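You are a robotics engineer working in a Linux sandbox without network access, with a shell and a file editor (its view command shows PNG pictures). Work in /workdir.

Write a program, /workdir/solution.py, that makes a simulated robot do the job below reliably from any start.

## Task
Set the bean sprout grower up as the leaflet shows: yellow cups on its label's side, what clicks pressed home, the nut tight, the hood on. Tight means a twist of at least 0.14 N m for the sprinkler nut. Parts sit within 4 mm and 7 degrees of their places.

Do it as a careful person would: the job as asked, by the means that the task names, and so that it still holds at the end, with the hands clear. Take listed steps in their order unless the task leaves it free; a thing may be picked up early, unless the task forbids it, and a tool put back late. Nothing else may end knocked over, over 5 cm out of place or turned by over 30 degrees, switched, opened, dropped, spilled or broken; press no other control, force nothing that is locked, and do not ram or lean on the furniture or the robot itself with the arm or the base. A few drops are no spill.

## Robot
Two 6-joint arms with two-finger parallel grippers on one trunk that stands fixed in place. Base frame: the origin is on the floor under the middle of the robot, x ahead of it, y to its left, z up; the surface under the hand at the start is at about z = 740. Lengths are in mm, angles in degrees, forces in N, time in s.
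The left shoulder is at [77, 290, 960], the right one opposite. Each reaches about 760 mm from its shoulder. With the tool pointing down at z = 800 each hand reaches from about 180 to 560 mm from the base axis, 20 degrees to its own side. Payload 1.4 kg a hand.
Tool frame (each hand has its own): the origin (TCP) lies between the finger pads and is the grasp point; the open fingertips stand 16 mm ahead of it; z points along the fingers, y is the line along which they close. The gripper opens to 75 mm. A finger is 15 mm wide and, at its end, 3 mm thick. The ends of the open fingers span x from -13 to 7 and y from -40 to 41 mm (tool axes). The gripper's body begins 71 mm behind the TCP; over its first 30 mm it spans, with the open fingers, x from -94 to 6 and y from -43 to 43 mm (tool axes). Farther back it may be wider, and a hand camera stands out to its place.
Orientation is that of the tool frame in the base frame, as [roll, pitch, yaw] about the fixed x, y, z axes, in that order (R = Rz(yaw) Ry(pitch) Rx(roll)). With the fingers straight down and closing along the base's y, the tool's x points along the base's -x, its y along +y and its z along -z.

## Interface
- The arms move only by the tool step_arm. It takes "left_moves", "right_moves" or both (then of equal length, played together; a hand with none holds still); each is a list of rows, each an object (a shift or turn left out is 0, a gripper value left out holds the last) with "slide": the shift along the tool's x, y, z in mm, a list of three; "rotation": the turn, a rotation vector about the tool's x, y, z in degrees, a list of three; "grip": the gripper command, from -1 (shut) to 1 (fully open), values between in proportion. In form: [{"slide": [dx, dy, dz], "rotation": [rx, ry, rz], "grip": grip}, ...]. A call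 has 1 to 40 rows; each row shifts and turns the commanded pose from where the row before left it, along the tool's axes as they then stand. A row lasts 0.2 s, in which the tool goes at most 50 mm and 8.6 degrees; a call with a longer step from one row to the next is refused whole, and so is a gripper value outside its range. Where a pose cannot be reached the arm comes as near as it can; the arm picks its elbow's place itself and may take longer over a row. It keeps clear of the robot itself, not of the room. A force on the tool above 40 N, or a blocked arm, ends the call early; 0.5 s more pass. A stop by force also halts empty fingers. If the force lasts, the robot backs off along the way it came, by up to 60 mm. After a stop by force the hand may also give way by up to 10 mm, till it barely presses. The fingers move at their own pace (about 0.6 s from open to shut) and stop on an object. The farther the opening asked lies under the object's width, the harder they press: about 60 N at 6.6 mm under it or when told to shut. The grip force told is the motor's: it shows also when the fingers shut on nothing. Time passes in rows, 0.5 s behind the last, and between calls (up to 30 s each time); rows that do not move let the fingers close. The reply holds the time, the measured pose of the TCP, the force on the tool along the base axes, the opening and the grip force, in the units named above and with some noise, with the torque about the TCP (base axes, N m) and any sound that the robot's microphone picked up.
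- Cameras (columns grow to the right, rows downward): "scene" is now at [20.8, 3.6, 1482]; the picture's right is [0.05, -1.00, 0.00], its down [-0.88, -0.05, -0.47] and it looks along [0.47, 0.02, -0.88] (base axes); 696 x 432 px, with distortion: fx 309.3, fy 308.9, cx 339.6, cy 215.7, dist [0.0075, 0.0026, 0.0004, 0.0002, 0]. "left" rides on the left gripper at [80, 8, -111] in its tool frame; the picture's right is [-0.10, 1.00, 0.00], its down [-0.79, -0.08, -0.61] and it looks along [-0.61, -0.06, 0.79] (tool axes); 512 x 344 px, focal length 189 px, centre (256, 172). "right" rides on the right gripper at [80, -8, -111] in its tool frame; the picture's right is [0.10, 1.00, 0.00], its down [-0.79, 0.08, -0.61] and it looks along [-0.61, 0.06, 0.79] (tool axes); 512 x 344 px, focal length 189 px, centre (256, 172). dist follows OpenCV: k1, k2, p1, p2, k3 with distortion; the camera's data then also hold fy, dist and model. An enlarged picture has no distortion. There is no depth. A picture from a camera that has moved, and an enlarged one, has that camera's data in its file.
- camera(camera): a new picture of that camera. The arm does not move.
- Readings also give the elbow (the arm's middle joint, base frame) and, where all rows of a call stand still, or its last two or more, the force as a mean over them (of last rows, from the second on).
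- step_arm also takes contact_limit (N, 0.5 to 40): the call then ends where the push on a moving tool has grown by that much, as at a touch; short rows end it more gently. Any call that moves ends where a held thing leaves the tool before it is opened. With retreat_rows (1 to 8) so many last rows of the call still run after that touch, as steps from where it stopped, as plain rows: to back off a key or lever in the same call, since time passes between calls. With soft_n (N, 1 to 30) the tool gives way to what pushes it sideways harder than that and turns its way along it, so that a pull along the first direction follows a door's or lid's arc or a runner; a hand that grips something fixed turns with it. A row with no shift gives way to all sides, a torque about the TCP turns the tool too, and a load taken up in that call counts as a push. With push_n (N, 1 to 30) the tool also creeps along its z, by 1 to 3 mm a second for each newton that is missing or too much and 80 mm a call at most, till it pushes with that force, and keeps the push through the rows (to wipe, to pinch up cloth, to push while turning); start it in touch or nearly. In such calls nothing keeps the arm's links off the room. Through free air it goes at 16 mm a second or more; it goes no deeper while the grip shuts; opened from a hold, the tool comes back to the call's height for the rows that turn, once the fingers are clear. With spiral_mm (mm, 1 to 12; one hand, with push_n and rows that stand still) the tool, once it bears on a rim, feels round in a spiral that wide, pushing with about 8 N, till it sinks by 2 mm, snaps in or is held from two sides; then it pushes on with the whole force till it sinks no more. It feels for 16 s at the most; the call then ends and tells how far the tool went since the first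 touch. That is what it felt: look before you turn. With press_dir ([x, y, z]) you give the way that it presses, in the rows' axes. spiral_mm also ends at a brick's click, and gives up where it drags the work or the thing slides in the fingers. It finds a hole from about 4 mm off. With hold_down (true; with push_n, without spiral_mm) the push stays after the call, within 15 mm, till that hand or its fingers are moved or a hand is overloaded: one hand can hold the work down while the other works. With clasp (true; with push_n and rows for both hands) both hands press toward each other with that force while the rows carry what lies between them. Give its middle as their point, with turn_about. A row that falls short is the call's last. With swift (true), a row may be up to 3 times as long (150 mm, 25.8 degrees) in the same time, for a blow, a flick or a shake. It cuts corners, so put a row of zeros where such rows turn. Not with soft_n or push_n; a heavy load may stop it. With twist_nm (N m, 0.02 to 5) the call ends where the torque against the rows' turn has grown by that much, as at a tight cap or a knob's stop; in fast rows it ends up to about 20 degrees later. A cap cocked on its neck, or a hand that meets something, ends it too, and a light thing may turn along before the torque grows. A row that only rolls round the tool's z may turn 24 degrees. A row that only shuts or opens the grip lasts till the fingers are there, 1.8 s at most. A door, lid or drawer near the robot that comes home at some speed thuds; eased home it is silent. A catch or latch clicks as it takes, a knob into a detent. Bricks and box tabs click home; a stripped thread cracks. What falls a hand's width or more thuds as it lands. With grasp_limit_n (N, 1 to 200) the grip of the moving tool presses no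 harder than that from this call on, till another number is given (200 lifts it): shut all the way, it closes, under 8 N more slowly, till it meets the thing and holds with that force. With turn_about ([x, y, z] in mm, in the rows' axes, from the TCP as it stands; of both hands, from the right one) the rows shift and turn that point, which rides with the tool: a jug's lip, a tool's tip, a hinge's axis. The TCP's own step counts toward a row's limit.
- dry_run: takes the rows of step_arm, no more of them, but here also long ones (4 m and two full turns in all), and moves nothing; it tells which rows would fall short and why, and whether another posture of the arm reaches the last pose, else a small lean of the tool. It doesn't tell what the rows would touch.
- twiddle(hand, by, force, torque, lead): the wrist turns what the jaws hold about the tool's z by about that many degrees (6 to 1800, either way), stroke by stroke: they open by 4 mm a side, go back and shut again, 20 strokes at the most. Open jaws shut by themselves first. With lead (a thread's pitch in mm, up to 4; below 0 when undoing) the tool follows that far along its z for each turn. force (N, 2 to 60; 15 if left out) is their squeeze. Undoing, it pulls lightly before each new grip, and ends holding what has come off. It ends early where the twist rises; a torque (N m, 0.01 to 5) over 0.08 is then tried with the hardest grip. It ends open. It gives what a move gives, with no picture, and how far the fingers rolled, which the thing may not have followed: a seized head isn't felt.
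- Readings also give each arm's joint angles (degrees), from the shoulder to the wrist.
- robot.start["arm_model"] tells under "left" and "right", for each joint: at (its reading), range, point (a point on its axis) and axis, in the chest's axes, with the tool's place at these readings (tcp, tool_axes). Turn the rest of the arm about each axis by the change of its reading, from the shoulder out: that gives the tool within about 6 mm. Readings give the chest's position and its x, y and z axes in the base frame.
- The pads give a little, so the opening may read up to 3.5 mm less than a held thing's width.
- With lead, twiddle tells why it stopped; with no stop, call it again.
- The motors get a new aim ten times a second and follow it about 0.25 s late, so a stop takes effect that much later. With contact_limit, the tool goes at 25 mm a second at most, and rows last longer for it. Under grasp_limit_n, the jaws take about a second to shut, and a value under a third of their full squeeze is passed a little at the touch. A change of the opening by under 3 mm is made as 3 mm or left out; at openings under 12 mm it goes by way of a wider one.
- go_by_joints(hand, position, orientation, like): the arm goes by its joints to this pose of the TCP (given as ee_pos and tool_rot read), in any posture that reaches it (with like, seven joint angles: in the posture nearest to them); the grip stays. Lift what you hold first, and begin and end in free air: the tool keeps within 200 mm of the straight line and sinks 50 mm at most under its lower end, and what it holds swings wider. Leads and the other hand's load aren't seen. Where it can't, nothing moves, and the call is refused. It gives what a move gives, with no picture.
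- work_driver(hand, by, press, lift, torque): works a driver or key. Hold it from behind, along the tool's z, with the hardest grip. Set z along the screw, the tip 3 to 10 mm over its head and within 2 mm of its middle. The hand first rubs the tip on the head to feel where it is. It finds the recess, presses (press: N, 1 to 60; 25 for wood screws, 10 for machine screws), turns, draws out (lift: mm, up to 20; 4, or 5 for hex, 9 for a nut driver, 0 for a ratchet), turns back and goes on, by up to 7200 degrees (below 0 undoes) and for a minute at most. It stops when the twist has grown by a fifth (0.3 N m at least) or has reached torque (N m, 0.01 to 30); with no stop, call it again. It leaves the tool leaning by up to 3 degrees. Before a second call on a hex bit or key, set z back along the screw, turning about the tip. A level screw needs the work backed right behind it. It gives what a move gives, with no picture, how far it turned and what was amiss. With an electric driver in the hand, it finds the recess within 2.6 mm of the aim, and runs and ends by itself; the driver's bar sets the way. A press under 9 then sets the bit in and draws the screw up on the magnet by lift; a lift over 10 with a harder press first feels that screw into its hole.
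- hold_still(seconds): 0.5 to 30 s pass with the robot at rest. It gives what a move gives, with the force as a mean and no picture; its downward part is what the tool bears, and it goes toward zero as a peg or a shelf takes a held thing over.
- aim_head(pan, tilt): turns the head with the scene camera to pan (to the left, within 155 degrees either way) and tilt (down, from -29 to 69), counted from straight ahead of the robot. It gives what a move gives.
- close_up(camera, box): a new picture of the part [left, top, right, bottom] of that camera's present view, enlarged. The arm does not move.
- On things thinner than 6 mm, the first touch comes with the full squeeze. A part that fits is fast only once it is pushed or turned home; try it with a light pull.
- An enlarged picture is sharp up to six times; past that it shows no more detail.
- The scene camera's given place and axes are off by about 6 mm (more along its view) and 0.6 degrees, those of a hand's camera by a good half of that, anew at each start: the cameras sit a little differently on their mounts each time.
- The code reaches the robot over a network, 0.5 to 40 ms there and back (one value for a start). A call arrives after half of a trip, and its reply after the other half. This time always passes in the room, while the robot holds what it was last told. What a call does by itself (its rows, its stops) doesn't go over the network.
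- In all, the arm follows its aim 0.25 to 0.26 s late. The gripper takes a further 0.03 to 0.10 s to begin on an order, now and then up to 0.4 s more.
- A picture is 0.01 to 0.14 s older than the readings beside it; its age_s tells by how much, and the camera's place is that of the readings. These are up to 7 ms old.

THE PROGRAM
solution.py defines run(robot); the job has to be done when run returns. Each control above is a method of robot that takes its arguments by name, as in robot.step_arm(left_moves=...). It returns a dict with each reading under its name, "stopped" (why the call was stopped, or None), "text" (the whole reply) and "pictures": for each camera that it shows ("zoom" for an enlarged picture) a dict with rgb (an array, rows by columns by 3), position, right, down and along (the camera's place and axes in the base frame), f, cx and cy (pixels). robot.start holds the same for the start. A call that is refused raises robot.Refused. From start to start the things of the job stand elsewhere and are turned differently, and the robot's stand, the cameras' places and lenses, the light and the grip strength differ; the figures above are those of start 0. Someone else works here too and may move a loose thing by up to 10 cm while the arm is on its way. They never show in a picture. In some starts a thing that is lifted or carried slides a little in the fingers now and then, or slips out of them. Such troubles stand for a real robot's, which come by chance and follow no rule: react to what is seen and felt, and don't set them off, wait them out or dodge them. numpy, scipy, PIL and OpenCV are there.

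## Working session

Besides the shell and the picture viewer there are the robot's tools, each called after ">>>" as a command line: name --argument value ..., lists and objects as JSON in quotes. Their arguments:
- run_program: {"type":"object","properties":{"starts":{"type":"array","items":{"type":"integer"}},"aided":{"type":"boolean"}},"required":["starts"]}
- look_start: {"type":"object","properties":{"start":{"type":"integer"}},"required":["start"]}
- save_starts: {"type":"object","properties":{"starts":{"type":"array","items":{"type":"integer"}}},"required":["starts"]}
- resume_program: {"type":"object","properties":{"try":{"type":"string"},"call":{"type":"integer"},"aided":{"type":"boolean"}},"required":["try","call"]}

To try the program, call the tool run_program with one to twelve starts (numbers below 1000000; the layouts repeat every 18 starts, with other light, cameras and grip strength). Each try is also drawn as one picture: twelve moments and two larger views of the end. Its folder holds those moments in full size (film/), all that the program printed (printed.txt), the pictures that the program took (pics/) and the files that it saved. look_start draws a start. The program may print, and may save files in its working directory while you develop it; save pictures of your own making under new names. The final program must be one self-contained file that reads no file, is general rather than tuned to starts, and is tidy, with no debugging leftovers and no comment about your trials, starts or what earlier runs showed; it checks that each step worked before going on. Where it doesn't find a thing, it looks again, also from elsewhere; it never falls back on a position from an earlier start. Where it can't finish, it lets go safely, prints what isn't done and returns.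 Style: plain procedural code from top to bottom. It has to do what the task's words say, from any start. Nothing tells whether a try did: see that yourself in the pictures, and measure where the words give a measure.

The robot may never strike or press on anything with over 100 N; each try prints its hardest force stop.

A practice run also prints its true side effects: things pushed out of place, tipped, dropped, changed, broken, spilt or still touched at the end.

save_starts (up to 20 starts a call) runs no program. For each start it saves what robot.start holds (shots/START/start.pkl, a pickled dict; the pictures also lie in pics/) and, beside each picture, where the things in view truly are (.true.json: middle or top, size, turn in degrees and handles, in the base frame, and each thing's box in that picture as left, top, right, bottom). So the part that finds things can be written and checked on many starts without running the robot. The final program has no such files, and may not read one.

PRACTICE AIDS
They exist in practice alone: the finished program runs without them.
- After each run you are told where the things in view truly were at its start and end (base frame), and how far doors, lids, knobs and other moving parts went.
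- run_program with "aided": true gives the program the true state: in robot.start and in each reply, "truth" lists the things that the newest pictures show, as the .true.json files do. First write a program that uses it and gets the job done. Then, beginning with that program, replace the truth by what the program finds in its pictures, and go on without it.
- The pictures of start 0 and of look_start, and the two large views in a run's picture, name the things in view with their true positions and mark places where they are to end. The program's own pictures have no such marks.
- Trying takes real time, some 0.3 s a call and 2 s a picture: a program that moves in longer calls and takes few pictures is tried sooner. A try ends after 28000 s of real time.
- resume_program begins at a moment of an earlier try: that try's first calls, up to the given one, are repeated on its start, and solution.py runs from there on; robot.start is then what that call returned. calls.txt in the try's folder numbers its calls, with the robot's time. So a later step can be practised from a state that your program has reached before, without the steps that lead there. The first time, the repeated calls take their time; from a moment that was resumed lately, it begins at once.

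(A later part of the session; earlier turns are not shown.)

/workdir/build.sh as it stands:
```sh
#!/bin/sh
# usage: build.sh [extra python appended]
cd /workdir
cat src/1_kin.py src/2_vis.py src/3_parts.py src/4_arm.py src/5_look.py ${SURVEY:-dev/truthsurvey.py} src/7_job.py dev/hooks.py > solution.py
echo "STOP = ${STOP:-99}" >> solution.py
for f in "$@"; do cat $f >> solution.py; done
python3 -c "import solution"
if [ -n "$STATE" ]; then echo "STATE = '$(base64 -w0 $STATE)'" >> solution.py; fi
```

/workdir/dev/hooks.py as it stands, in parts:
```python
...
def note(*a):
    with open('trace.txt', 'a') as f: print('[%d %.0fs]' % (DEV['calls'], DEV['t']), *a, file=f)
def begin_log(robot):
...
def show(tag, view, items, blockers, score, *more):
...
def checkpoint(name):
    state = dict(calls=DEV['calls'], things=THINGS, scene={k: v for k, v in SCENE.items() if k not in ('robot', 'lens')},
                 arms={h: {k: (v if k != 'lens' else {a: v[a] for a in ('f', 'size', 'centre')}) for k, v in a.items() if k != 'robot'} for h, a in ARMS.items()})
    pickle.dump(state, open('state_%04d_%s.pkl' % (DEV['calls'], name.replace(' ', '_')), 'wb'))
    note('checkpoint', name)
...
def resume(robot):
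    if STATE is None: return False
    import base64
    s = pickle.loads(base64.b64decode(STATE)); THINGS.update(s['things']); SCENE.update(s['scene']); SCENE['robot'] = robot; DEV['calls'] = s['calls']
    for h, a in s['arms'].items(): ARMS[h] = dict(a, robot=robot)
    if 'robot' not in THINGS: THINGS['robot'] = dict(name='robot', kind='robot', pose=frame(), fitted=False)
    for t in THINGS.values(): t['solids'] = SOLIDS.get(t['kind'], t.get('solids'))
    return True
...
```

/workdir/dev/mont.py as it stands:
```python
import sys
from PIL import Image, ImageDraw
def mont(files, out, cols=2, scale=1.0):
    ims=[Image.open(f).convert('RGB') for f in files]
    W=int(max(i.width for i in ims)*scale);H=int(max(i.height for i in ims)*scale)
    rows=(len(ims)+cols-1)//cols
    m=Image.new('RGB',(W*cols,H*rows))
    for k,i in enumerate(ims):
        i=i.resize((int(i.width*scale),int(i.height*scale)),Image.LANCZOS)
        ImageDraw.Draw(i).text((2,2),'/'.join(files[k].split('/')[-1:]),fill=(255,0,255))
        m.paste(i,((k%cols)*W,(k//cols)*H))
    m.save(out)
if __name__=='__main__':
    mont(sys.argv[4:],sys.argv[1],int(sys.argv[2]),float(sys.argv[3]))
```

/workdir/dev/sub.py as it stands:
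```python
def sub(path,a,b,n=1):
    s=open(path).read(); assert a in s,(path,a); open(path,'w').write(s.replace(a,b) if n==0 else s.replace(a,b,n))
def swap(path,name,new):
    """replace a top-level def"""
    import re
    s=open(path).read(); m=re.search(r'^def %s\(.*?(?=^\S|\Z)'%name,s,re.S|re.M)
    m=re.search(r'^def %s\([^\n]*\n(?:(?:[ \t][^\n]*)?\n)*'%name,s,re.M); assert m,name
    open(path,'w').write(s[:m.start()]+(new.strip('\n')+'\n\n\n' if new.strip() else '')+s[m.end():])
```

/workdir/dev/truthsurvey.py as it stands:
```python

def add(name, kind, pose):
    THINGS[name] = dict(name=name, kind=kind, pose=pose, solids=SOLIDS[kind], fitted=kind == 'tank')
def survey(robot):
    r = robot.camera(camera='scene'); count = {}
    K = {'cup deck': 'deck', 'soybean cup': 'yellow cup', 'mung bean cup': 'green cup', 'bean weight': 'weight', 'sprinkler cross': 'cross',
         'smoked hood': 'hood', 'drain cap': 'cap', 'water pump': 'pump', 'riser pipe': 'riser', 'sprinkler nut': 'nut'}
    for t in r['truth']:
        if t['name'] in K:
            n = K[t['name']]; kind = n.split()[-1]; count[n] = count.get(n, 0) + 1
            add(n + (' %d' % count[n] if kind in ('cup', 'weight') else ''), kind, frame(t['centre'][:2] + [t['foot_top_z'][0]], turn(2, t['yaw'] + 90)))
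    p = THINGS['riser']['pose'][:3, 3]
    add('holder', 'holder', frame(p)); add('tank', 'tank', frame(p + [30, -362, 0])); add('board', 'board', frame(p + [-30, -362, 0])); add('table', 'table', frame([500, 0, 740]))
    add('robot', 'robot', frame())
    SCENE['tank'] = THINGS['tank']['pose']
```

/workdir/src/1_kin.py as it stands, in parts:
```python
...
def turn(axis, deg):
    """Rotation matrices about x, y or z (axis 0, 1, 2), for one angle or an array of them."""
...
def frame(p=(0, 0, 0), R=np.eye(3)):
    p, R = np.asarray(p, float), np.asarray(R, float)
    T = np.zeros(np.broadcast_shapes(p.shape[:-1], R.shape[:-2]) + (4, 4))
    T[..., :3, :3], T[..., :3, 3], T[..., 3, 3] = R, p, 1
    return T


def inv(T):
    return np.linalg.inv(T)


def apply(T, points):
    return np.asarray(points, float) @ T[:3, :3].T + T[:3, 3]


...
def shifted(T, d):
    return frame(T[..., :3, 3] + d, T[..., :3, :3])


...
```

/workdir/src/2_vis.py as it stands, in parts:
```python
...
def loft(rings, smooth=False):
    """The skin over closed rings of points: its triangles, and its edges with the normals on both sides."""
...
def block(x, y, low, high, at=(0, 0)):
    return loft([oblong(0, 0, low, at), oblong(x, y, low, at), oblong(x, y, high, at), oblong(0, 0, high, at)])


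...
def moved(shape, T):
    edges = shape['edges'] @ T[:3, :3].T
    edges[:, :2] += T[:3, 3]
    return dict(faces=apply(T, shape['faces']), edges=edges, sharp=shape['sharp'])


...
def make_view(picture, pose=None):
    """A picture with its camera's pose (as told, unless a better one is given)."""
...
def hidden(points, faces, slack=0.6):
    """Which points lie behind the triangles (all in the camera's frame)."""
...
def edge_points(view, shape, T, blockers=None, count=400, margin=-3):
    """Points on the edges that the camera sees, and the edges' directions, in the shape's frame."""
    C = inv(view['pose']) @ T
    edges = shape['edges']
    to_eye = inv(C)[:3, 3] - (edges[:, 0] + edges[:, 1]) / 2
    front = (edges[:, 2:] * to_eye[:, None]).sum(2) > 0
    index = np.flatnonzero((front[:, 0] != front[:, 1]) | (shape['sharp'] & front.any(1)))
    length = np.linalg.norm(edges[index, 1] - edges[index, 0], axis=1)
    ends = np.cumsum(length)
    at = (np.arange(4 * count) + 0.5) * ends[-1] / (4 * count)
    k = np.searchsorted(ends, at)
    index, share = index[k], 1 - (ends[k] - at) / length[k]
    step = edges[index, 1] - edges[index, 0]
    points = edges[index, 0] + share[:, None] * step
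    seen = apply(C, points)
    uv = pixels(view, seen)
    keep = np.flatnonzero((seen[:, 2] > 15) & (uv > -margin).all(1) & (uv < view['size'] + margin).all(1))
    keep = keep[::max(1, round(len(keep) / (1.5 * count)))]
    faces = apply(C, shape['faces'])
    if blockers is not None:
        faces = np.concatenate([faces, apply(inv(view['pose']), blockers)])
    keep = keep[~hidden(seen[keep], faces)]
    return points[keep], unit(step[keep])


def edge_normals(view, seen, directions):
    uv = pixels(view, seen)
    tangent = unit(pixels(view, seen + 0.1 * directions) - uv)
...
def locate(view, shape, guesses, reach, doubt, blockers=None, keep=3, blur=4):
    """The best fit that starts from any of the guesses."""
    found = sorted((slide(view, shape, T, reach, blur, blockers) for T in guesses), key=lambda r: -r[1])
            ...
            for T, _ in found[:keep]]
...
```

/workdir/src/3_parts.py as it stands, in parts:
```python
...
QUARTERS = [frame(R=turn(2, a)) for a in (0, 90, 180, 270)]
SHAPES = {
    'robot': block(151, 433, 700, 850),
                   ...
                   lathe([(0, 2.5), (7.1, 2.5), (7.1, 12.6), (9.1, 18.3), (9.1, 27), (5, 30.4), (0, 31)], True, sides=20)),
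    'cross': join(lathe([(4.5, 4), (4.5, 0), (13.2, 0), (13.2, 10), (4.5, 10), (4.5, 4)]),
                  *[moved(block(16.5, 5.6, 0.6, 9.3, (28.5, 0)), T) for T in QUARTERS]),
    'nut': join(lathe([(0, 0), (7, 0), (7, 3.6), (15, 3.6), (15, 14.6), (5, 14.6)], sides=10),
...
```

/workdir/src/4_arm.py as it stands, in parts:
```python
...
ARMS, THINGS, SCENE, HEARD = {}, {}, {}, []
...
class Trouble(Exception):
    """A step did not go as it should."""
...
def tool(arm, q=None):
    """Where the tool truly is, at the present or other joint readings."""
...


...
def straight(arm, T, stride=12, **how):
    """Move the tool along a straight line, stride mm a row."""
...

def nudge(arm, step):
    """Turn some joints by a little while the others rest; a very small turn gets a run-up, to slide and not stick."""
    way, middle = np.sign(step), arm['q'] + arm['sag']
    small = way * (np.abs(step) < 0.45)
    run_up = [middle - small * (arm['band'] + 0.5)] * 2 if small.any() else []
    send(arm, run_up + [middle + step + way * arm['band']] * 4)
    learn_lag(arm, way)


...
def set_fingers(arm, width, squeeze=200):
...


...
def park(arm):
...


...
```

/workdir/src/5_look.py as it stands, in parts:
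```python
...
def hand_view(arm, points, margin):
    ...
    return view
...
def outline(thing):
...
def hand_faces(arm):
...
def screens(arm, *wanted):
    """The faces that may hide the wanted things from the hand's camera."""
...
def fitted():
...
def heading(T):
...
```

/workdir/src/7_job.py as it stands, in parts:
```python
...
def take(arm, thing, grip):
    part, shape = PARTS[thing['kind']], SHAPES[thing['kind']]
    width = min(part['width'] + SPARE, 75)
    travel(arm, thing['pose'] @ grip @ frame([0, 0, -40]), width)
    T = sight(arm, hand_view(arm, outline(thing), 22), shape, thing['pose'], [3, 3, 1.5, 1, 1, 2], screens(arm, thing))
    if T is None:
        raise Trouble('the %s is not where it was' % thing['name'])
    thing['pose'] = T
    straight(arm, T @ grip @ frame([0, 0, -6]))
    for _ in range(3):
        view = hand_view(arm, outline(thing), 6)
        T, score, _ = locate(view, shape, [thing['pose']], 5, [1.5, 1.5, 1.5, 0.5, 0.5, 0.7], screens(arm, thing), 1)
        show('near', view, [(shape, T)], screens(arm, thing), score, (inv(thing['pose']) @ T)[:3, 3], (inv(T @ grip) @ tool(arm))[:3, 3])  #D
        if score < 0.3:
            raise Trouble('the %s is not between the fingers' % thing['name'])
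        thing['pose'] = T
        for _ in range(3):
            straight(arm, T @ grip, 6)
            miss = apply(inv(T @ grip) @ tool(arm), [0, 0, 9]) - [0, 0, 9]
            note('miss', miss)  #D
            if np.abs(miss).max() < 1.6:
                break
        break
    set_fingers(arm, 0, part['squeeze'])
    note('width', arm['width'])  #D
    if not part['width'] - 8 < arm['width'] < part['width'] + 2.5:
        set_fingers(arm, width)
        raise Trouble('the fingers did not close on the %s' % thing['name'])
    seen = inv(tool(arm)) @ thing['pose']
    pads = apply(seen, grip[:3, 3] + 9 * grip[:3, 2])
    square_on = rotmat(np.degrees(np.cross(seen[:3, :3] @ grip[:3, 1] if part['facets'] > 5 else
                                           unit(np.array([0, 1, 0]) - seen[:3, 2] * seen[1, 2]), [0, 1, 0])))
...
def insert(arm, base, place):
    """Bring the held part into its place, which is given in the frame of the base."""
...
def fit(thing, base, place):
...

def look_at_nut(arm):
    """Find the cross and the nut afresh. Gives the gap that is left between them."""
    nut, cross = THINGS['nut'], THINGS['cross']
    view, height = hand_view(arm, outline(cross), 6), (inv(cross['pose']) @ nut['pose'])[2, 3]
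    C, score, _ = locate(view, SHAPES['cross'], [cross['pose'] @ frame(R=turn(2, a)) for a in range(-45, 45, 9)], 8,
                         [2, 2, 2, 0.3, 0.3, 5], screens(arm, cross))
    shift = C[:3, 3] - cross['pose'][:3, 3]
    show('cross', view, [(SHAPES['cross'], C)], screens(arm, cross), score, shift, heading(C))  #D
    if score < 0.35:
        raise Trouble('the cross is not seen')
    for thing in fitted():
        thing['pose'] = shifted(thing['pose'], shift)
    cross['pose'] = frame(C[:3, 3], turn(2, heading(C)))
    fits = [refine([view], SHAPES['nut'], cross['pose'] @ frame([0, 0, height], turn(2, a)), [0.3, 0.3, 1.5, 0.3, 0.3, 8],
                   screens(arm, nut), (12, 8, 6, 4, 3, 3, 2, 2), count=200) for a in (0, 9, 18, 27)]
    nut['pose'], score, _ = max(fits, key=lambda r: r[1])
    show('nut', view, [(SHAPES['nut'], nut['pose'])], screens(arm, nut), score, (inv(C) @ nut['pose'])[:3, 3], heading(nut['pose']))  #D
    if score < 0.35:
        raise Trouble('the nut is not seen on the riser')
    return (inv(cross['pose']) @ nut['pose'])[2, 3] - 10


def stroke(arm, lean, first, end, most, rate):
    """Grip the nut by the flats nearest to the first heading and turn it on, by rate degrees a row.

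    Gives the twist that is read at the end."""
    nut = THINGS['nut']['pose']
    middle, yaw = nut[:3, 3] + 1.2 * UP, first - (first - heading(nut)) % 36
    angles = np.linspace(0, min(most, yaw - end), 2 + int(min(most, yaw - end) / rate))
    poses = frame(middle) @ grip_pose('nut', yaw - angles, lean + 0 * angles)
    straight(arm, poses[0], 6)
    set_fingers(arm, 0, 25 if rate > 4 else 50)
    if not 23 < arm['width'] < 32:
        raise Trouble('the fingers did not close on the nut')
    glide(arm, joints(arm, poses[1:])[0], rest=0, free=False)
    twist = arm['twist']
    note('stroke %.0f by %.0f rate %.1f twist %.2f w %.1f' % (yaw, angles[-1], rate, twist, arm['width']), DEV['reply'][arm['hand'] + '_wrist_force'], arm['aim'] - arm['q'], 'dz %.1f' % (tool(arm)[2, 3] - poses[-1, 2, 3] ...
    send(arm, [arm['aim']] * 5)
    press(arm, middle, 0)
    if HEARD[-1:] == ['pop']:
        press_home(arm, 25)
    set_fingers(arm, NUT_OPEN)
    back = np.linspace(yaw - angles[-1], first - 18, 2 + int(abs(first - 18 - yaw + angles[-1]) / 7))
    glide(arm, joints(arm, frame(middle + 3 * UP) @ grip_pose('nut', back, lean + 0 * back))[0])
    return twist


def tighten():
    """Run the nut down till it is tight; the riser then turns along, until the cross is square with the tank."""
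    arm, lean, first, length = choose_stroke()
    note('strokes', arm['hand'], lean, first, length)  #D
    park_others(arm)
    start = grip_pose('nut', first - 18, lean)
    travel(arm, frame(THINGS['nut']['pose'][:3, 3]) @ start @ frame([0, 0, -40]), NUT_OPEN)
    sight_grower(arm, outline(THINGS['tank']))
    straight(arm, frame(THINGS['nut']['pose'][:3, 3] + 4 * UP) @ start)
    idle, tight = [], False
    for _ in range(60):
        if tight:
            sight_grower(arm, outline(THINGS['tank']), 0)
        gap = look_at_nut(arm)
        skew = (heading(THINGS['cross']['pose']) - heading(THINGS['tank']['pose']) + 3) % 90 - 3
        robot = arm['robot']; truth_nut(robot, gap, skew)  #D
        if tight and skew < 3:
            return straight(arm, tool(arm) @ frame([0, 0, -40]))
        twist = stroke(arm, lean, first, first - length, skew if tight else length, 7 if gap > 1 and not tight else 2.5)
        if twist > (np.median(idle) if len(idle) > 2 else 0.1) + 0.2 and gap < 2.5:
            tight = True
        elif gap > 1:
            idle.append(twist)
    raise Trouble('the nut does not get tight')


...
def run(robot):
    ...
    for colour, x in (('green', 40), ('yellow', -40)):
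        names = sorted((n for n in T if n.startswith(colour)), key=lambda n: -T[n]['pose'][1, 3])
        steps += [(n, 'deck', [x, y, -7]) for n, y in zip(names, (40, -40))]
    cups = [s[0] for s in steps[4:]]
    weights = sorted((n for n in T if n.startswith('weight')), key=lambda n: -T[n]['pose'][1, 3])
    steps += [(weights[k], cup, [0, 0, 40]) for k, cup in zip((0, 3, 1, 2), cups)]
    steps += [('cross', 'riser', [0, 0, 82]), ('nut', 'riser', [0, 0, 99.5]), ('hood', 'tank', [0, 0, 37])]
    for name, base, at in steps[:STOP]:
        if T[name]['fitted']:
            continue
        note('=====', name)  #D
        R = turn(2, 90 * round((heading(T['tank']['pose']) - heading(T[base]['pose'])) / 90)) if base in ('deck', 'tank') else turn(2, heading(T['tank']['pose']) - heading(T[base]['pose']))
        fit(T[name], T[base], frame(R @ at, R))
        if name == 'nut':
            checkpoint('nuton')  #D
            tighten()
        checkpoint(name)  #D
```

View /tmp/a.png

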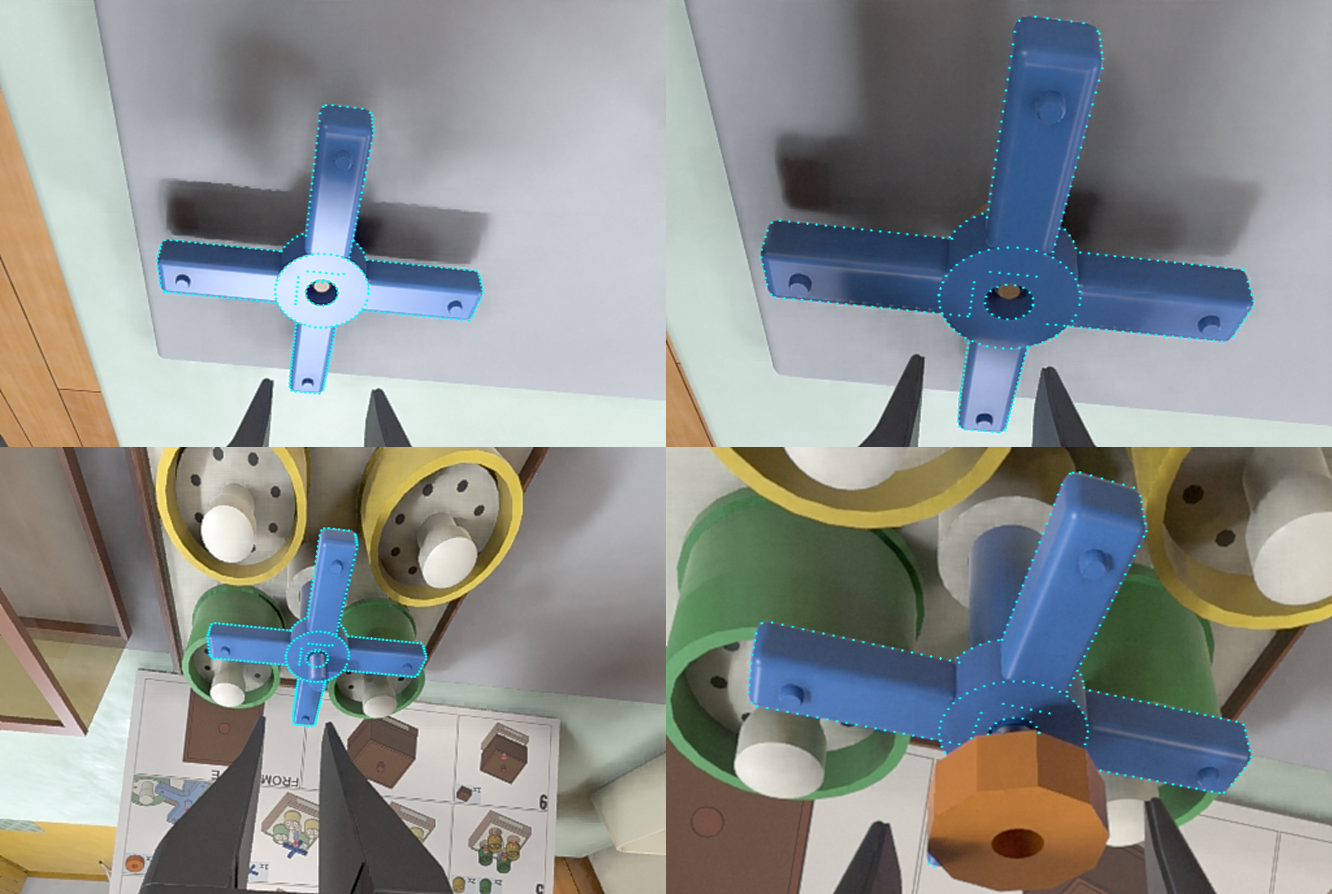

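```bash
cd /workdir; python3 - <<'E'
import sys; sys.path.insert(0,'dev')
from sub import *
sub('src/3_parts.py',"SHAPES = {","""BAR = np.array([(5.8, 4), (4.75, 5), (-4.75, 5), (-5.8, 4), (-5.8, -4), (-4.75, -5), (4.75, -5), (5.8, -4)])
SPOKE = loft([np.c_[np.full(8, x), size * BAR + [0, 5]] for x, size in ((11.5, 1), (44, 1), (45, 0.8), (45, 0))], True)
SHAPES = {""")
sub('src/3_parts.py',"""(13.2, 0), (13.2, 10), (4.5, 10), (4.5, 4)]),
                  *[moved(block(16.5, 5.6, 0.6, 9.3, (28.5, 0)), T) for T in QUARTERS]),""","""(13.1, 0), (13.1, 10), (4.5, 10), (4.5, 4)]), *[moved(SPOKE, T) for T in QUARTERS]),""")
sub('src/2_vis.py',"""    keep = keep[::max(1, round(len(keep) / (1.5 * count)))]
    faces = apply(C, shape['faces'])
    if blockers is not None:
        faces = np.concatenate([faces, apply(inv(view['pose']), blockers)])
    keep = keep[~hidden(seen[keep], faces)]
""","""    faces = apply(C, shape['faces'])
    if blockers is not None:
        faces = np.concatenate([faces, apply(inv(view['pose']), blockers)])
    shown = []
    for some in (keep[0::4], keep[2::4], keep[1::2]):
        if len(shown) < 0.6 * count:
            shown += list(some[~hidden(seen[some], faces)])
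    keep = np.array(shown, int)
""")
sub('src/4_arm.py',"def nudge(arm, step):",'''def settle(arm, T, tolerance=1.5):
    """Move the tool to a pose, and again where the pads come to rest too far off it."""
    for _ in range(4):
        straight(arm, T, 6)
        miss = apply(inv(T) @ tool(arm), [0, 0, 9]) - [0, 0, 9]
        note('miss', miss)  #D
        if np.abs(miss).max() < tolerance:
            return


def nudge(arm, step):''')
swap('src/7_job.py','look_at_nut','''
def look_at_nut(arm):
    """Find the nut and the cross afresh. Gives the gap that is left between them."""
    nut, cross = THINGS['nut'], THINGS['cross']
    view, height = hand_view(arm, outline(cross), 6), nut['pose'][2, 3] - cross['pose'][2, 3]
    N, score, _ = locate(view, SHAPES['nut'], [nut['pose'] @ frame(R=turn(2, a)) for a in (0, 9, 18, 27)], 12,
                         [2, 2, 2, 0.3, 0.3, 6], hand_faces(arm), 4, 5)
    show('nut', view, [(SHAPES['nut'], N)], hand_faces(arm), score, (inv(nut['pose']) @ N)[:3, 3], heading(N))  #D
    nut['pose'] = N
    C, cross_score, _ = locate(view, SHAPES['cross'], N @ frame([0, 0, -height], turn(2, np.arange(0, 90, 4))), 2.5,
                               [0.1, 0.1, 2, 0.3, 0.3, 4], screens(arm, cross), 3, 5)
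    shift = C[:3, 3] - cross['pose'][:3, 3]
    show('cross', view, [(SHAPES['cross'], C)], screens(arm, cross), cross_score, shift, heading(C))  #D
    if min(score, cross_score) < 0.35:
        raise Trouble('the nut and the cross are not seen on the riser')
    for thing in fitted():
        thing['pose'] = shifted(thing['pose'], shift)
    nut['pose'], cross['pose'] = (frame(T[:3, 3], turn(2, heading(T))) for T in (N, C))
    return N[2, 3] - C[2, 3] - 10
''')
sub('src/7_job.py',"    straight(arm, poses[0], 6)\n","    settle(arm, poses[0])\n")
s=open('src/7_job.py').read()
a=s.index("    for _ in range(3):\n        view = hand_view(arm, outline(thing), 6)"); b=s.index("    set_fingers(arm, 0, part['squeeze'])")
s=s[:a]+'''    view = hand_view(arm, outline(thing), 6)
    T, score, _ = locate(view, shape, [thing['pose']], 5, [1.5, 1.5, 1.5, 0.5, 0.5, 0.7], screens(arm, thing), 1)
    show('near', view, [(shape, T)], screens(arm, thing), score, (inv(thing['pose']) @ T)[:3, 3], (inv(T @ grip) @ tool(arm))[:3, 3])  #D
    if score < 0.3:
        raise Trouble('the %s is not between the fingers' % thing['name'])
    thing['pose'] = T
    settle(arm, T @ grip)
'''+s[b:]
s=s.replace("""        if T[name]['fitted']:
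            continue
""","""        if T[name]['fitted']:
            if name == 'nut' and not SCENE.get('tight'):
                tighten(); SCENE['tight'] = True; checkpoint('tight')
            continue
""").replace("            tighten()\n        checkpoint","            tighten(); SCENE['tight'] = True\n        checkpoint")
open('src/7_job.py','w').write(s)
E
STATE=runs/025_start1/state_0467_nuton.pkl ./build.sh
```

```text
(no output)
```

>>> resume_program --try "025_start1" --call 467 --aided true

```text
start 1: the program crashed; ended at 726 s after 6 calls; force stops 0; side effects: none; picture: runs/026_start1/film.png
truly, at the start (base frame, mm): cup deck middle [430.0, 225.0, 764.0], turned -90.0 degrees; soybean cup middle [322.0, 474.0, 767.0], turned -67.0 degrees; bean weight middle [257.0, 168.0, 764.0], turned -63.0 degrees; soybean cup middle [255.0, -160.0, 776.0], turned -90.0 degrees; bean weight middle [255.0, 78.0, 764.0], turned -90.0 degrees; mung bean cup middle [287.0, -250.0, 776.0], turned -13.0 degrees; bean weight middle [255.0, 1.0, 764.0], turned -90.0 degrees; mung bean cup middle [265.0, 291.0, 776.0], turned -123.0 degrees; bean weight middle [216.0, -71.0, 764.0], turned -149.0 degrees; sprinkler cross middle [255.0, -355.0, 762.0], turned -90.0 degrees; smoked hood middle [430.0, -222.0, 813.0], turned -90.0 degrees; drain cap middle [340.0, -355.0, 759.0], turned -90.0 degrees; water pump middle [588.0, 330.0, 755.0], turned -108.0 degrees; riser pipe middle [400.0, 362.0, 802.0], turned -90.0 degrees; sprinkler nut middle [470.0, -392.0, 756.0], turned -63.0 degrees; grey sprouter board middle [370.0, 0.0, 754.0], turned -90.0 degrees
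truly, at the end (base frame, mm): cup deck middle [431.0, 1.0, 804.0], turned -90.0 degrees; soybean cup middle [392.0, 41.0, 809.0], turned -139.0 degrees; bean weight middle [469.0, 40.0, 837.0], turned -92.0 degrees; soybean cup middle [393.0, -37.0, 809.0], turned -100.0 degrees; bean weight middle [393.0, 39.0, 837.0], turned -100.0 degrees; mung bean cup middle [472.0, -38.0, 809.0], turned 164.0 degrees; bean weight middle [394.0, -37.0, 837.0], turned -112.0 degrees; mung bean cup middle [469.0, 39.0, 809.0], turned -123.0 degrees; bean weight middle [472.0, -38.0, 837.0], turned 149.0 degrees; sprinkler cross middle [430.0, 0.0, 862.0], turned 1.0 degrees; smoked hood middle [430.0, -222.0, 813.0], turned -90.0 degrees; riser pipe middle [430.0, 0.0, 829.0], turned -143.0 degrees; sprinkler nut middle [446.0, 12.0, 832.0], turned -32.0 degrees; sprouter tank middle [430.0, 0.0, 774.0], turned -90.0 degrees; grey sprouter board middle [370.0, 0.0, 754.0], turned -90.0 degrees; sprouter leaflet middle [666.0, 67.0, 873.0], turned -91.0 degrees
Traceback (most recent call last):
  File "solution.py", line 1251, in run
    tighten(); SCENE['tight'] = True; checkpoint('tight')
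    ~~~~~~~^^
  File "solution.py", line 1146, in tighten
    gap = look_at_nut(arm)
  File "solution.py", line 1101, in look_at_nut
    raise Trouble('the nut and the cross are not seen on the riser')
<run_path>.Trouble: the nut and the cross are not seen on the riser
```

```bash
cd /workdir; STATE=runs/018_start1/state_0439_cross.pkl ./build.sh
```

```text
(no output)
```

>>> resume_program --try "018_start1" --call 439 --aided true

```text
start 1: the program crashed; ended at 1075 s after 211 calls; force stops 0; side effects: none; picture: runs/027_start1/film.png
truly, at the start (base frame, mm): cup deck middle [430.0, 225.0, 764.0], turned -90.0 degrees; soybean cup middle [322.0, 474.0, 767.0], turned -67.0 degrees; bean weight middle [257.0, 168.0, 764.0], turned -63.0 degrees; soybean cup middle [255.0, -160.0, 776.0], turned -90.0 degrees; bean weight middle [255.0, 78.0, 764.0], turned -90.0 degrees; mung bean cup middle [287.0, -250.0, 776.0], turned -13.0 degrees; bean weight middle [255.0, 1.0, 764.0], turned -90.0 degrees; mung bean cup middle [265.0, 291.0, 776.0], turned -123.0 degrees; bean weight middle [216.0, -71.0, 764.0], turned -149.0 degrees; sprinkler cross middle [255.0, -355.0, 762.0], turned -90.0 degrees; smoked hood middle [430.0, -222.0, 813.0], turned -90.0 degrees; drain cap middle [340.0, -355.0, 759.0], turned -90.0 degrees; water pump middle [588.0, 330.0, 755.0], turned -108.0 degrees; riser pipe middle [400.0, 362.0, 802.0], turned -90.0 degrees; sprinkler nut middle [470.0, -392.0, 756.0], turned -63.0 degrees; grey sprouter board middle [370.0, 0.0, 754.0], turned -90.0 degrees
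truly, at the end (base frame, mm): cup deck middle [431.0, 1.0, 804.0], turned -90.0 degrees; soybean cup middle [392.0, 40.0, 809.0], turned -139.0 degrees; bean weight middle [468.0, 39.0, 837.0], turned -92.0 degrees; soybean cup middle [392.0, -38.0, 809.0], turned -100.0 degrees; bean weight middle [392.0, 39.0, 837.0], turned -100.0 degrees; mung bean cup middle [472.0, -38.0, 809.0], turned 164.0 degrees; bean weight middle [393.0, -37.0, 837.0], turned -112.0 degrees; mung bean cup middle [469.0, 39.0, 809.0], turned -123.0 degrees; bean weight middle [471.0, -38.0, 837.0], turned 149.0 degrees; sprinkler cross middle [430.0, 1.0, 862.0], turned -87.0 degrees; smoked hood middle [372.0, -237.0, 813.0], turned -89.0 degrees; riser pipe middle [430.0, 0.0, 829.0], turned 128.0 degrees; sprinkler nut middle [430.0, 0.0, 875.0], turned 140.0 degrees; sprouter tank middle [430.0, 0.0, 774.0], turned -90.0 degrees; grey sprouter board middle [370.0, 0.0, 754.0], turned -90.0 degrees; sprouter leaflet middle [666.0, 67.0, 873.0], turned -91.0 degrees
Traceback (most recent call last):
  File "solution.py", line 1255, in run
    fit(T[name], T[base], frame(R @ at, R))
    ~~~^^^^^^^^^^^^^^^^^^^^^^^^^^^^^^^^^^^^
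  File "solution.py", line 1052, in fit
    cover(arm, base['pose'] @ place)
    ~~~~~^^^^^^^^^^^^^^^^^^^^^^^^^^^
  File "solution.py", line 1190, in cover
    travel(arm, seat @ frame([0, 0, 115]) @ arm['grip'], margin=15)
    ~~~~~~^^^^^^^^^^^^^^^^^^^^^^^^^^^^^^^^^^^^^^^^^^^^^^^^^^^^^^^^^
  File "solution.py", line 692, in travel
    glide(arm, path, width=width)
    ~~~~~^^^^^^^^^^^^^^^^^^^^^^^^
  File "solution.py", line 571, in glide
    text = send(arm, aims + aims[-1:] * rest, width)
  File "solution.py", line 545, in send
    raise Trouble('the %s arm was stopped: %s' % (arm['hand'], reply['stopped']))
<run_path>.Trouble: the right arm was stopped: stopped in row 7 (right hand): the held thing left the tool; the commanded pose is now the measured one
```

```bash
cd /workdir; grep 'gap\|stroke\|REPLY\|====' runs/027_start1/trace.txt | grep -v line | cut -c1-170; grep -A30 '== hood' runs/027_start1/trace.txt | cut -c1-220; grep -c miss runs/027_start1/trace.txt
```

```text
[440 0s] ===== nut
[470 718s] strokes left 20 42.0 162
[475 734s] gap 9.25 skew -1.1 {'cross': 0.0, ' pipe': -143.0, 'r nut': -12.0, ' tank': -90.0} rel 131.0
[478 743s] stroke 42 by 162 rate 7.0 twist 0.04 w 28.5 [-6.7, 2.3, -0.2] [ 0.39  0.9  -0.45  0.95 -0.08 -2.29] dz 0.5
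[483 752s] gap 8.62 skew 84.7 {'cross': -4.0, ' pipe': -147.0, 'r nut': -175.0, ' tank': -90.0} rel -28.0
[486 760s] stroke 22 by 142 rate 7.0 twist 0.06 w 27.4 [-6.2, 3.1, 0.1] [ 0.25  0.47 -0.17  0.56 -1.19 -2.2 ] dz -2.0
[491 769s] gap 8.09 skew 81.7 {'cross': -7.0, ' pipe': -150.0, 'r nut': 39.0, ' tank': -90.0} rel -171.0
[496 779s] stroke 21 by 141 rate 7.0 twist 0.00 w 27.0 [-5.4, 2.9, 0.2] [ 0.21  0.39 -0.88  1.02 -0.57 -2.61] dz 0.1
[501 788s] gap 7.68 skew 80.1 {'cross': -8.0, ' pipe': -152.0, 'r nut': -99.0, ' tank': -90.0} rel 53.0
[504 797s] stroke 27 by 147 rate 7.0 twist 0.06 w 28.5 [-6.1, 3.5, 1.1] [ 0.3   0.98 -0.56  0.78 -1.29 -2.64] dz 1.0
[509 806s] gap 7.13 skew 77.7 {'cross': -11.0, ' pipe': -155.0, 'r nut': 116.0, ' tank': -90.0} rel -89.0
[513 814s] stroke 25 by 145 rate 7.0 twist 0.04 w 28.9 [-5.0, 4.0, -1.0] [ 0.22  0.74 -0.66  0.88 -1.28 -2.5 ] dz -2.0
[518 824s] gap 5.96 skew 74.7 {'cross': -14.0, ' pipe': -157.0, 'r nut': -29.0, ' tank': -90.0} rel 128.0
[521 832s] stroke 25 by 145 rate 7.0 twist 0.08 w 28.5 [-5.7, 4.3, -1.3] [ 0.26  1.01 -0.72  1.02 -1.11 -2.44] dz -3.9
[526 841s] gap 5.56 skew 74.3 {'cross': -14.0, ' pipe': -159.0, 'r nut': -175.0, ' tank': -90.0} rel -16.0
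[532 852s] stroke 23 by 143 rate 7.0 twist 0.07 w 27.0 [-6.0, 4.3, -0.4] [ 0.29  1.32 -1.28  0.94 -1.6  -2.49] dz 0.2
[537 861s] gap 5.16 skew 71.1 {'cross': -17.0, ' pipe': -162.0, 'r nut': 39.0, ' tank': -90.0} rel -159.0
[543 872s] stroke 21 by 141 rate 7.0 twist 0.06 w 27.4 [-6.0, 4.0, 0.1] [ 0.28  0.59 -0.65  0.95 -1.87 -2.53] dz -4.8
[548 882s] gap 4.53 skew 68.1 {'cross': -20.0, ' pipe': -165.0, 'r nut': -99.0, ' tank': -90.0} rel 66.0
[551 890s] stroke 27 by 147 rate 7.0 twist 0.04 w 28.5 [-5.7, 3.9, -0.5] [ 0.42  0.93 -0.66  0.75 -1.59 -2.62] dz -1.4
[556 899s] gap 3.92 skew 65.7 {'cross': -23.0, ' pipe': -168.0, 'r nut': 116.0, ' tank': -90.0} rel -76.0
[559 907s] stroke 25 by 145 rate 7.0 twist 0.05 w 28.9 [-6.0, 3.5, -0.1] [ 0.37  0.96 -1.08  1.44 -1.31 -2.48] dz -2.6
[564 916s] gap 3.55 skew 63.6 {'cross': -25.0, ' pipe': -170.0, 'r nut': -29.0, ' tank': -90.0} rel 141.0
[567 924s] stroke 24 by 144 rate 7.0 twist 0.12 w 28.5 [-4.6, 4.0, -0.6] [ 0.37  0.81 -0.44  0.64 -1.46 -2.58] dz -0.6
[572 933s] gap 3.44 skew 61.2 {'cross': -27.0, ' pipe': -172.0, 'r nut': -175.0, ' tank': -90.0} rel -3.0
[578 944s] stroke 23 by 143 rate 7.0 twist 0.10 w 27.4 [-4.1, 2.7, -0.4] [ 0.35  1.32 -1.67  1.62 -1.38 -2.45] dz -3.5
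[583 953s] gap 2.88 skew 59.2 {'cross': -29.0, ' pipe': -174.0, 'r nut': 40.0, ' tank': -90.0} rel -146.0
[587 962s] stroke 22 by 142 rate 7.0 twist 0.04 w 27.4 [-4.6, 3.4, 0.2] [ 0.37  0.97 -1.29  1.14 -1.66 -2.84] dz -3.5
[592 972s] gap 2.35 skew 57.0 {'cross': -31.0, ' pipe': -176.0, 'r nut': -98.0, ' tank': -90.0} rel 78.0
[595 980s] stroke 27 by 147 rate 7.0 twist 0.06 w 28.5 [-5.9, 3.7, -1.2] [ 0.47  1.28 -1.34  1.41 -1.56 -2.76] dz -1.2
[600 989s] gap 1.83 skew 54.5 {'cross': -34.0, ' pipe': -179.0, 'r nut': 116.0, ' tank': -90.0} rel -65.0
[603 997s] stroke 26 by 146 rate 7.0 twist 0.06 w 28.9 [-5.3, 4.5, -2.0] [ 0.52  0.82 -0.5   0.37 -1.83 -2.65] dz -0.9
[608 1006s] gap 1.32 skew 52.0 {'cross': -37.0, ' pipe': 179.0, 'r nut': -29.0, ' tank': -90.0} rel 152.0
[611 1015s] stroke 24 by 144 rate 7.0 twist 0.35 w 28.9 [-5.4, 2.7, -2.5] [ 0.47  1.36 -1.39  1.54 -1.23 -4.53] dz -0.5
[617 1024s] gap 1.01 skew 37.0 {'cross': -51.0, ' pipe': 164.0, 'r nut': -172.0, ' tank': -90.0} rel 24.0
[620 1032s] stroke 26 by 37 rate 2.5 twist 0.53 w 27.0 [3.3, -2.7, 1.1] [ 0.43 -1.74  1.58 -2.16 -1.66 -4.69] dz 0.4
[626 1038s] gap 0.66 skew 10.9 {'cross': -77.0, ' pipe': 138.0, 'r nut': 150.0, ' tank': -90.0} rel 12.0
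[632 1048s] stroke 23 by 11 rate 2.5 twist 0.33 w 28.5 [3.1, -3.7, 2.6] [ 0.4  -1.41  2.05 -2.7  -1.18 -3.67] dz 1.5
[638 1053s] gap 0.18 skew 1.3 {'cross': -87.0, ' pipe': 128.0, 'r nut': 140.0, ' tank': -90.0} rel 12.0
[639 1057s] ===== hood
[649 1075s] REPLY step_arm stopped in row 7 (right hand): the held thing left the tool; the commanded pose is now the measured one []
[639 1057s] ===== hood
[639 1057s] grip left hood lean 45 yaw 315 315 cost 69 24 24
[639 1057s] grip right hood lean 30 yaw 25 25 cost 51 24 25
[639 1057s] travel left [ 230.  480. 1020.] len 531 lack 0.0
[640 1062s] travel right [ 407.8  -232.35  911.6 ] len 327 lack 0.0
[642 1066s] v053 sight 0.80 [ 1.12 -0.64 -2.43] [-0.07 -0.19 -0.13] [4.5  3.93 2.63 1.08 1.11 2.09]
[644 1068s] v054 near 0.79 [-0.34  0.23  0.04] [ 1.31 -2.81 -4.56]
[645 1069s] miss [-1.24 -0.74 -0.95]
[646 1070s] width 27.0
[648 1072s] v055 load 0.80 [0.22 0.02 0.3 ] [-0.1  -0.13  0.03] [0.18 0.25 0.24 0.16 0.17 0.13] 27.0 53.2
[648 1072s] travel right [ 428.39    0.56 1031.42] len 369 lack 0.0
[649 1075s] LAG [16.37  0.64 97.24 53.17  3.19  4.48] [ 41.24  30.59  54.19  64.27  -9.05 -16.92] ['t: 1074.6', 'stopped in row 7 (right hand): the held thing left the tool; the commanded pose is now the measured one'] [
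[649 1075s] REPLY step_arm stopped in row 7 (right hand): the held thing left the tool; the commanded pose is now the measured one []
36
```

View /workdir/runs/027_start1/film.png

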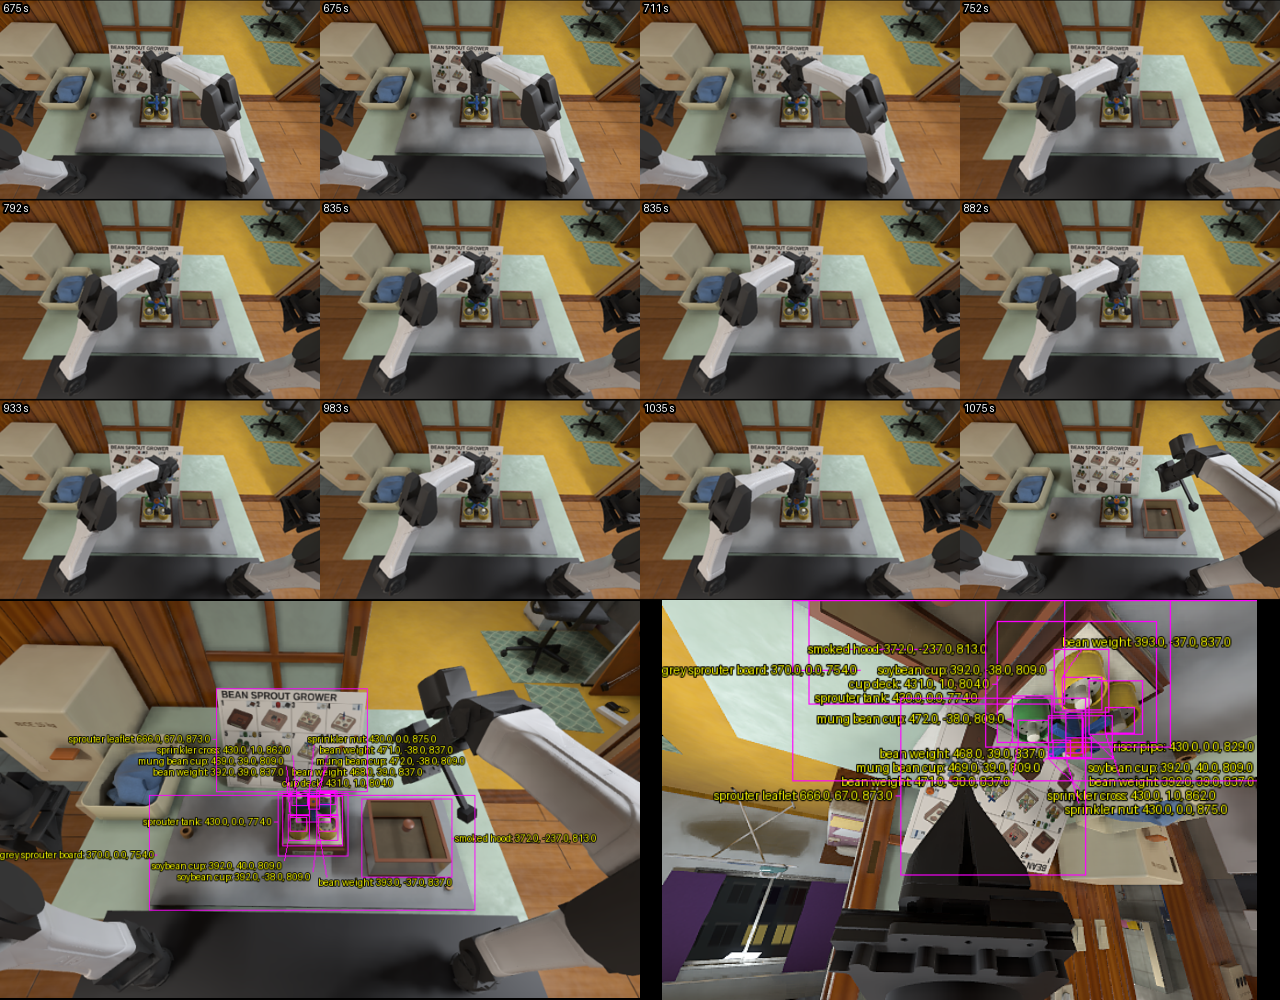

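```bash
cd /workdir/runs/027_start1; grep 'sight' trace.txt | cut -c1-120; python3 ../../dev/mont.py /tmp/a.png 3 0.95 $(ls v*sight.jpg | tail -3 | head -2) $(ls v*cross.jpg | tail -1) v053* v054* v055*; ls state*
```

```text
[442 680s] v001 sight 0.91 [-1.41 -1.8  -1.95] [-0.33  0.39  0.12] [4.2  4.19 2.49 1.11 1.1  2.1 ]
[451 692s] v005 sight 0.53 [-0.57  1.97  0.56] [ 0.34  0.76 -0.3 ] [4.11 3.94 2.58 0.54 0.57 1.21]
[453 695s] v006 sight 0.47 [-0.46 -0.86  0.4 ] [-0.18  0.53 -0.14] [3.59 3.5  2.43 0.48 0.5  1.19]
[470 718s] v009 sight 0.52 [1.3  0.39 0.55] [-0.16  0.1   0.19] [3.67 3.58 2.44 0.47 0.49 1.19]
[473 731s] v011 sight 0.50 [-1.2   0.91  0.28] [-0.22  0.35  0.53] [3.78 3.82 2.49 0.5  0.53 1.16]
[616 1024s] v044 sight 0.46 [-1.59 -0.99 -0.42] [ 0.5  -0.23  0.33] [3.45 3.46 2.37 0.48 0.49 1.16]
[625 1038s] v047 sight 0.45 [-0.33  0.15  0.29] [ 0.31 -0.13 -0.01] [3.47 3.47 2.35 0.48 0.49 1.16]
[637 1053s] v050 sight 0.47 [ 0.69 -0.49  0.47] [-0.25 -0.51 -0.3 ] [3.45 3.46 2.35 0.48 0.49 1.17]
[642 1066s] v053 sight 0.80 [ 1.12 -0.64 -2.43] [-0.07 -0.19 -0.13] [4.5  3.93 2.63 1.08 1.11 2.09]
state_0470_nuton.pkl
state_0639_nut.pkl
```

View /tmp/a.png

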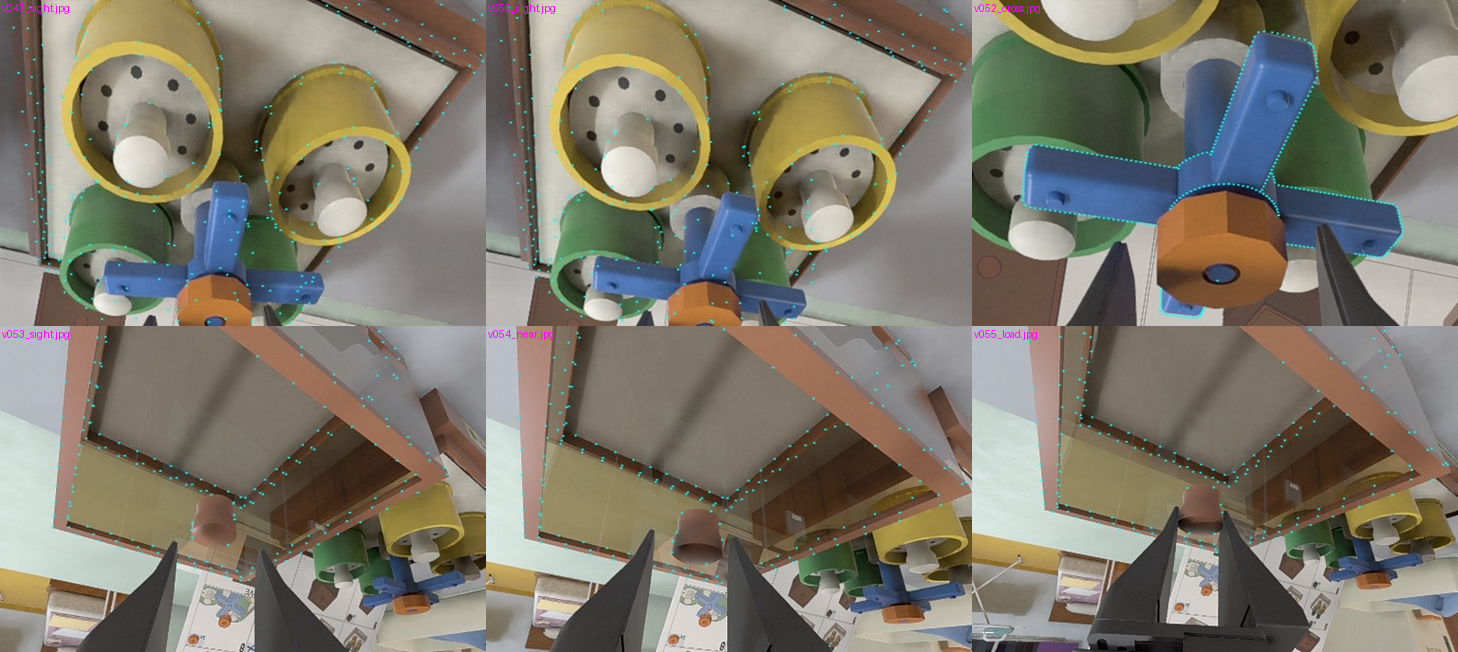

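```bash
cd /workdir; python3 - <<'E'
import sys; sys.path.insert(0,'dev')
from sub import *
sub('src/2_vis.py',"    length = np.linalg.norm(edges[index, 1] - edges[index, 0], axis=1)\n","    length = np.linalg.norm(edges[index, 1] - edges[index, 0], axis=1) / np.linalg.norm(to_eye[index], axis=1)\n")
E
cat > /tmp/x.py <<'E'
def run(robot):
    begin_log(robot); resume(robot); T=THINGS
    lens = make_view(robot.camera(camera='scene')['pictures']['scene']); SCENE.update(robot=robot, lens=lens, pose=lens['pose'])
    fit(T['hood'],T['tank'],frame([0,0,37]))
    park(ARMS['right']); park(ARMS['left'])
E
STATE=runs/018_start1/state_0439_cross.pkl ./build.sh /tmp/x.py
```

```text
(no output)
```

>>> resume_program --try "018_start1" --call 439 --aided true

```text
start 1: the program ran to its end; ended at 718 s after 31 calls; force stops 0; side effects: none; picture: runs/028_start1/film.png
truly, at the start (base frame, mm): cup deck middle [430.0, 225.0, 764.0], turned -90.0 degrees; soybean cup middle [322.0, 474.0, 767.0], turned -67.0 degrees; bean weight middle [257.0, 168.0, 764.0], turned -63.0 degrees; soybean cup middle [255.0, -160.0, 776.0], turned -90.0 degrees; bean weight middle [255.0, 78.0, 764.0], turned -90.0 degrees; mung bean cup middle [287.0, -250.0, 776.0], turned -13.0 degrees; bean weight middle [255.0, 1.0, 764.0], turned -90.0 degrees; mung bean cup middle [265.0, 291.0, 776.0], turned -123.0 degrees; bean weight middle [216.0, -71.0, 764.0], turned -149.0 degrees; sprinkler cross middle [255.0, -355.0, 762.0], turned -90.0 degrees; smoked hood middle [430.0, -222.0, 813.0], turned -90.0 degrees; drain cap middle [340.0, -355.0, 759.0], turned -90.0 degrees; water pump middle [588.0, 330.0, 755.0], turned -108.0 degrees; riser pipe middle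 [400.0, 362.0, 802.0], turned -90.0 degrees; sprinkler nut middle [470.0, -392.0, 756.0], turned -63.0 degrees; grey sprouter board middle [370.0, 0.0, 754.0], turned -90.0 degrees
truly, at the end (base frame, mm): cup deck middle [431.0, 1.0, 804.0], turned -90.0 degrees; soybean cup middle [392.0, 41.0, 809.0], turned -139.0 degrees; bean weight middle [468.0, 39.0, 837.0], turned -92.0 degrees; soybean cup middle [392.0, -37.0, 809.0], turned -100.0 degrees; bean weight middle [393.0, 39.0, 837.0], turned -100.0 degrees; mung bean cup middle [472.0, -38.0, 809.0], turned 164.0 degrees; bean weight middle [394.0, -37.0, 837.0], turned -112.0 degrees; mung bean cup middle [469.0, 39.0, 809.0], turned -123.0 degrees; bean weight middle [472.0, -38.0, 837.0], turned 149.0 degrees; sprinkler cross middle [430.0, 0.0, 862.0], turned 1.0 degrees; smoked hood middle [429.0, 0.0, 849.0], turned -90.0 degrees; riser pipe middle [430.0, 0.0, 829.0], turned -143.0 degrees; sprinkler nut middle [470.0, -392.0, 756.0], turned -63.0 degrees; blue shorts middle [570.0, 541.0, 777.0], its own corners (two of the hem, then the upper outer ends) [[559.0, 496.0, 745.0], [689.0, 505.0, 745.0], [688.0, 609.0, 750.0], [540.0, 635.0, 746.0]], the middle of its top edge [645.0, 562.0, 745.0], 18% lying open
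```

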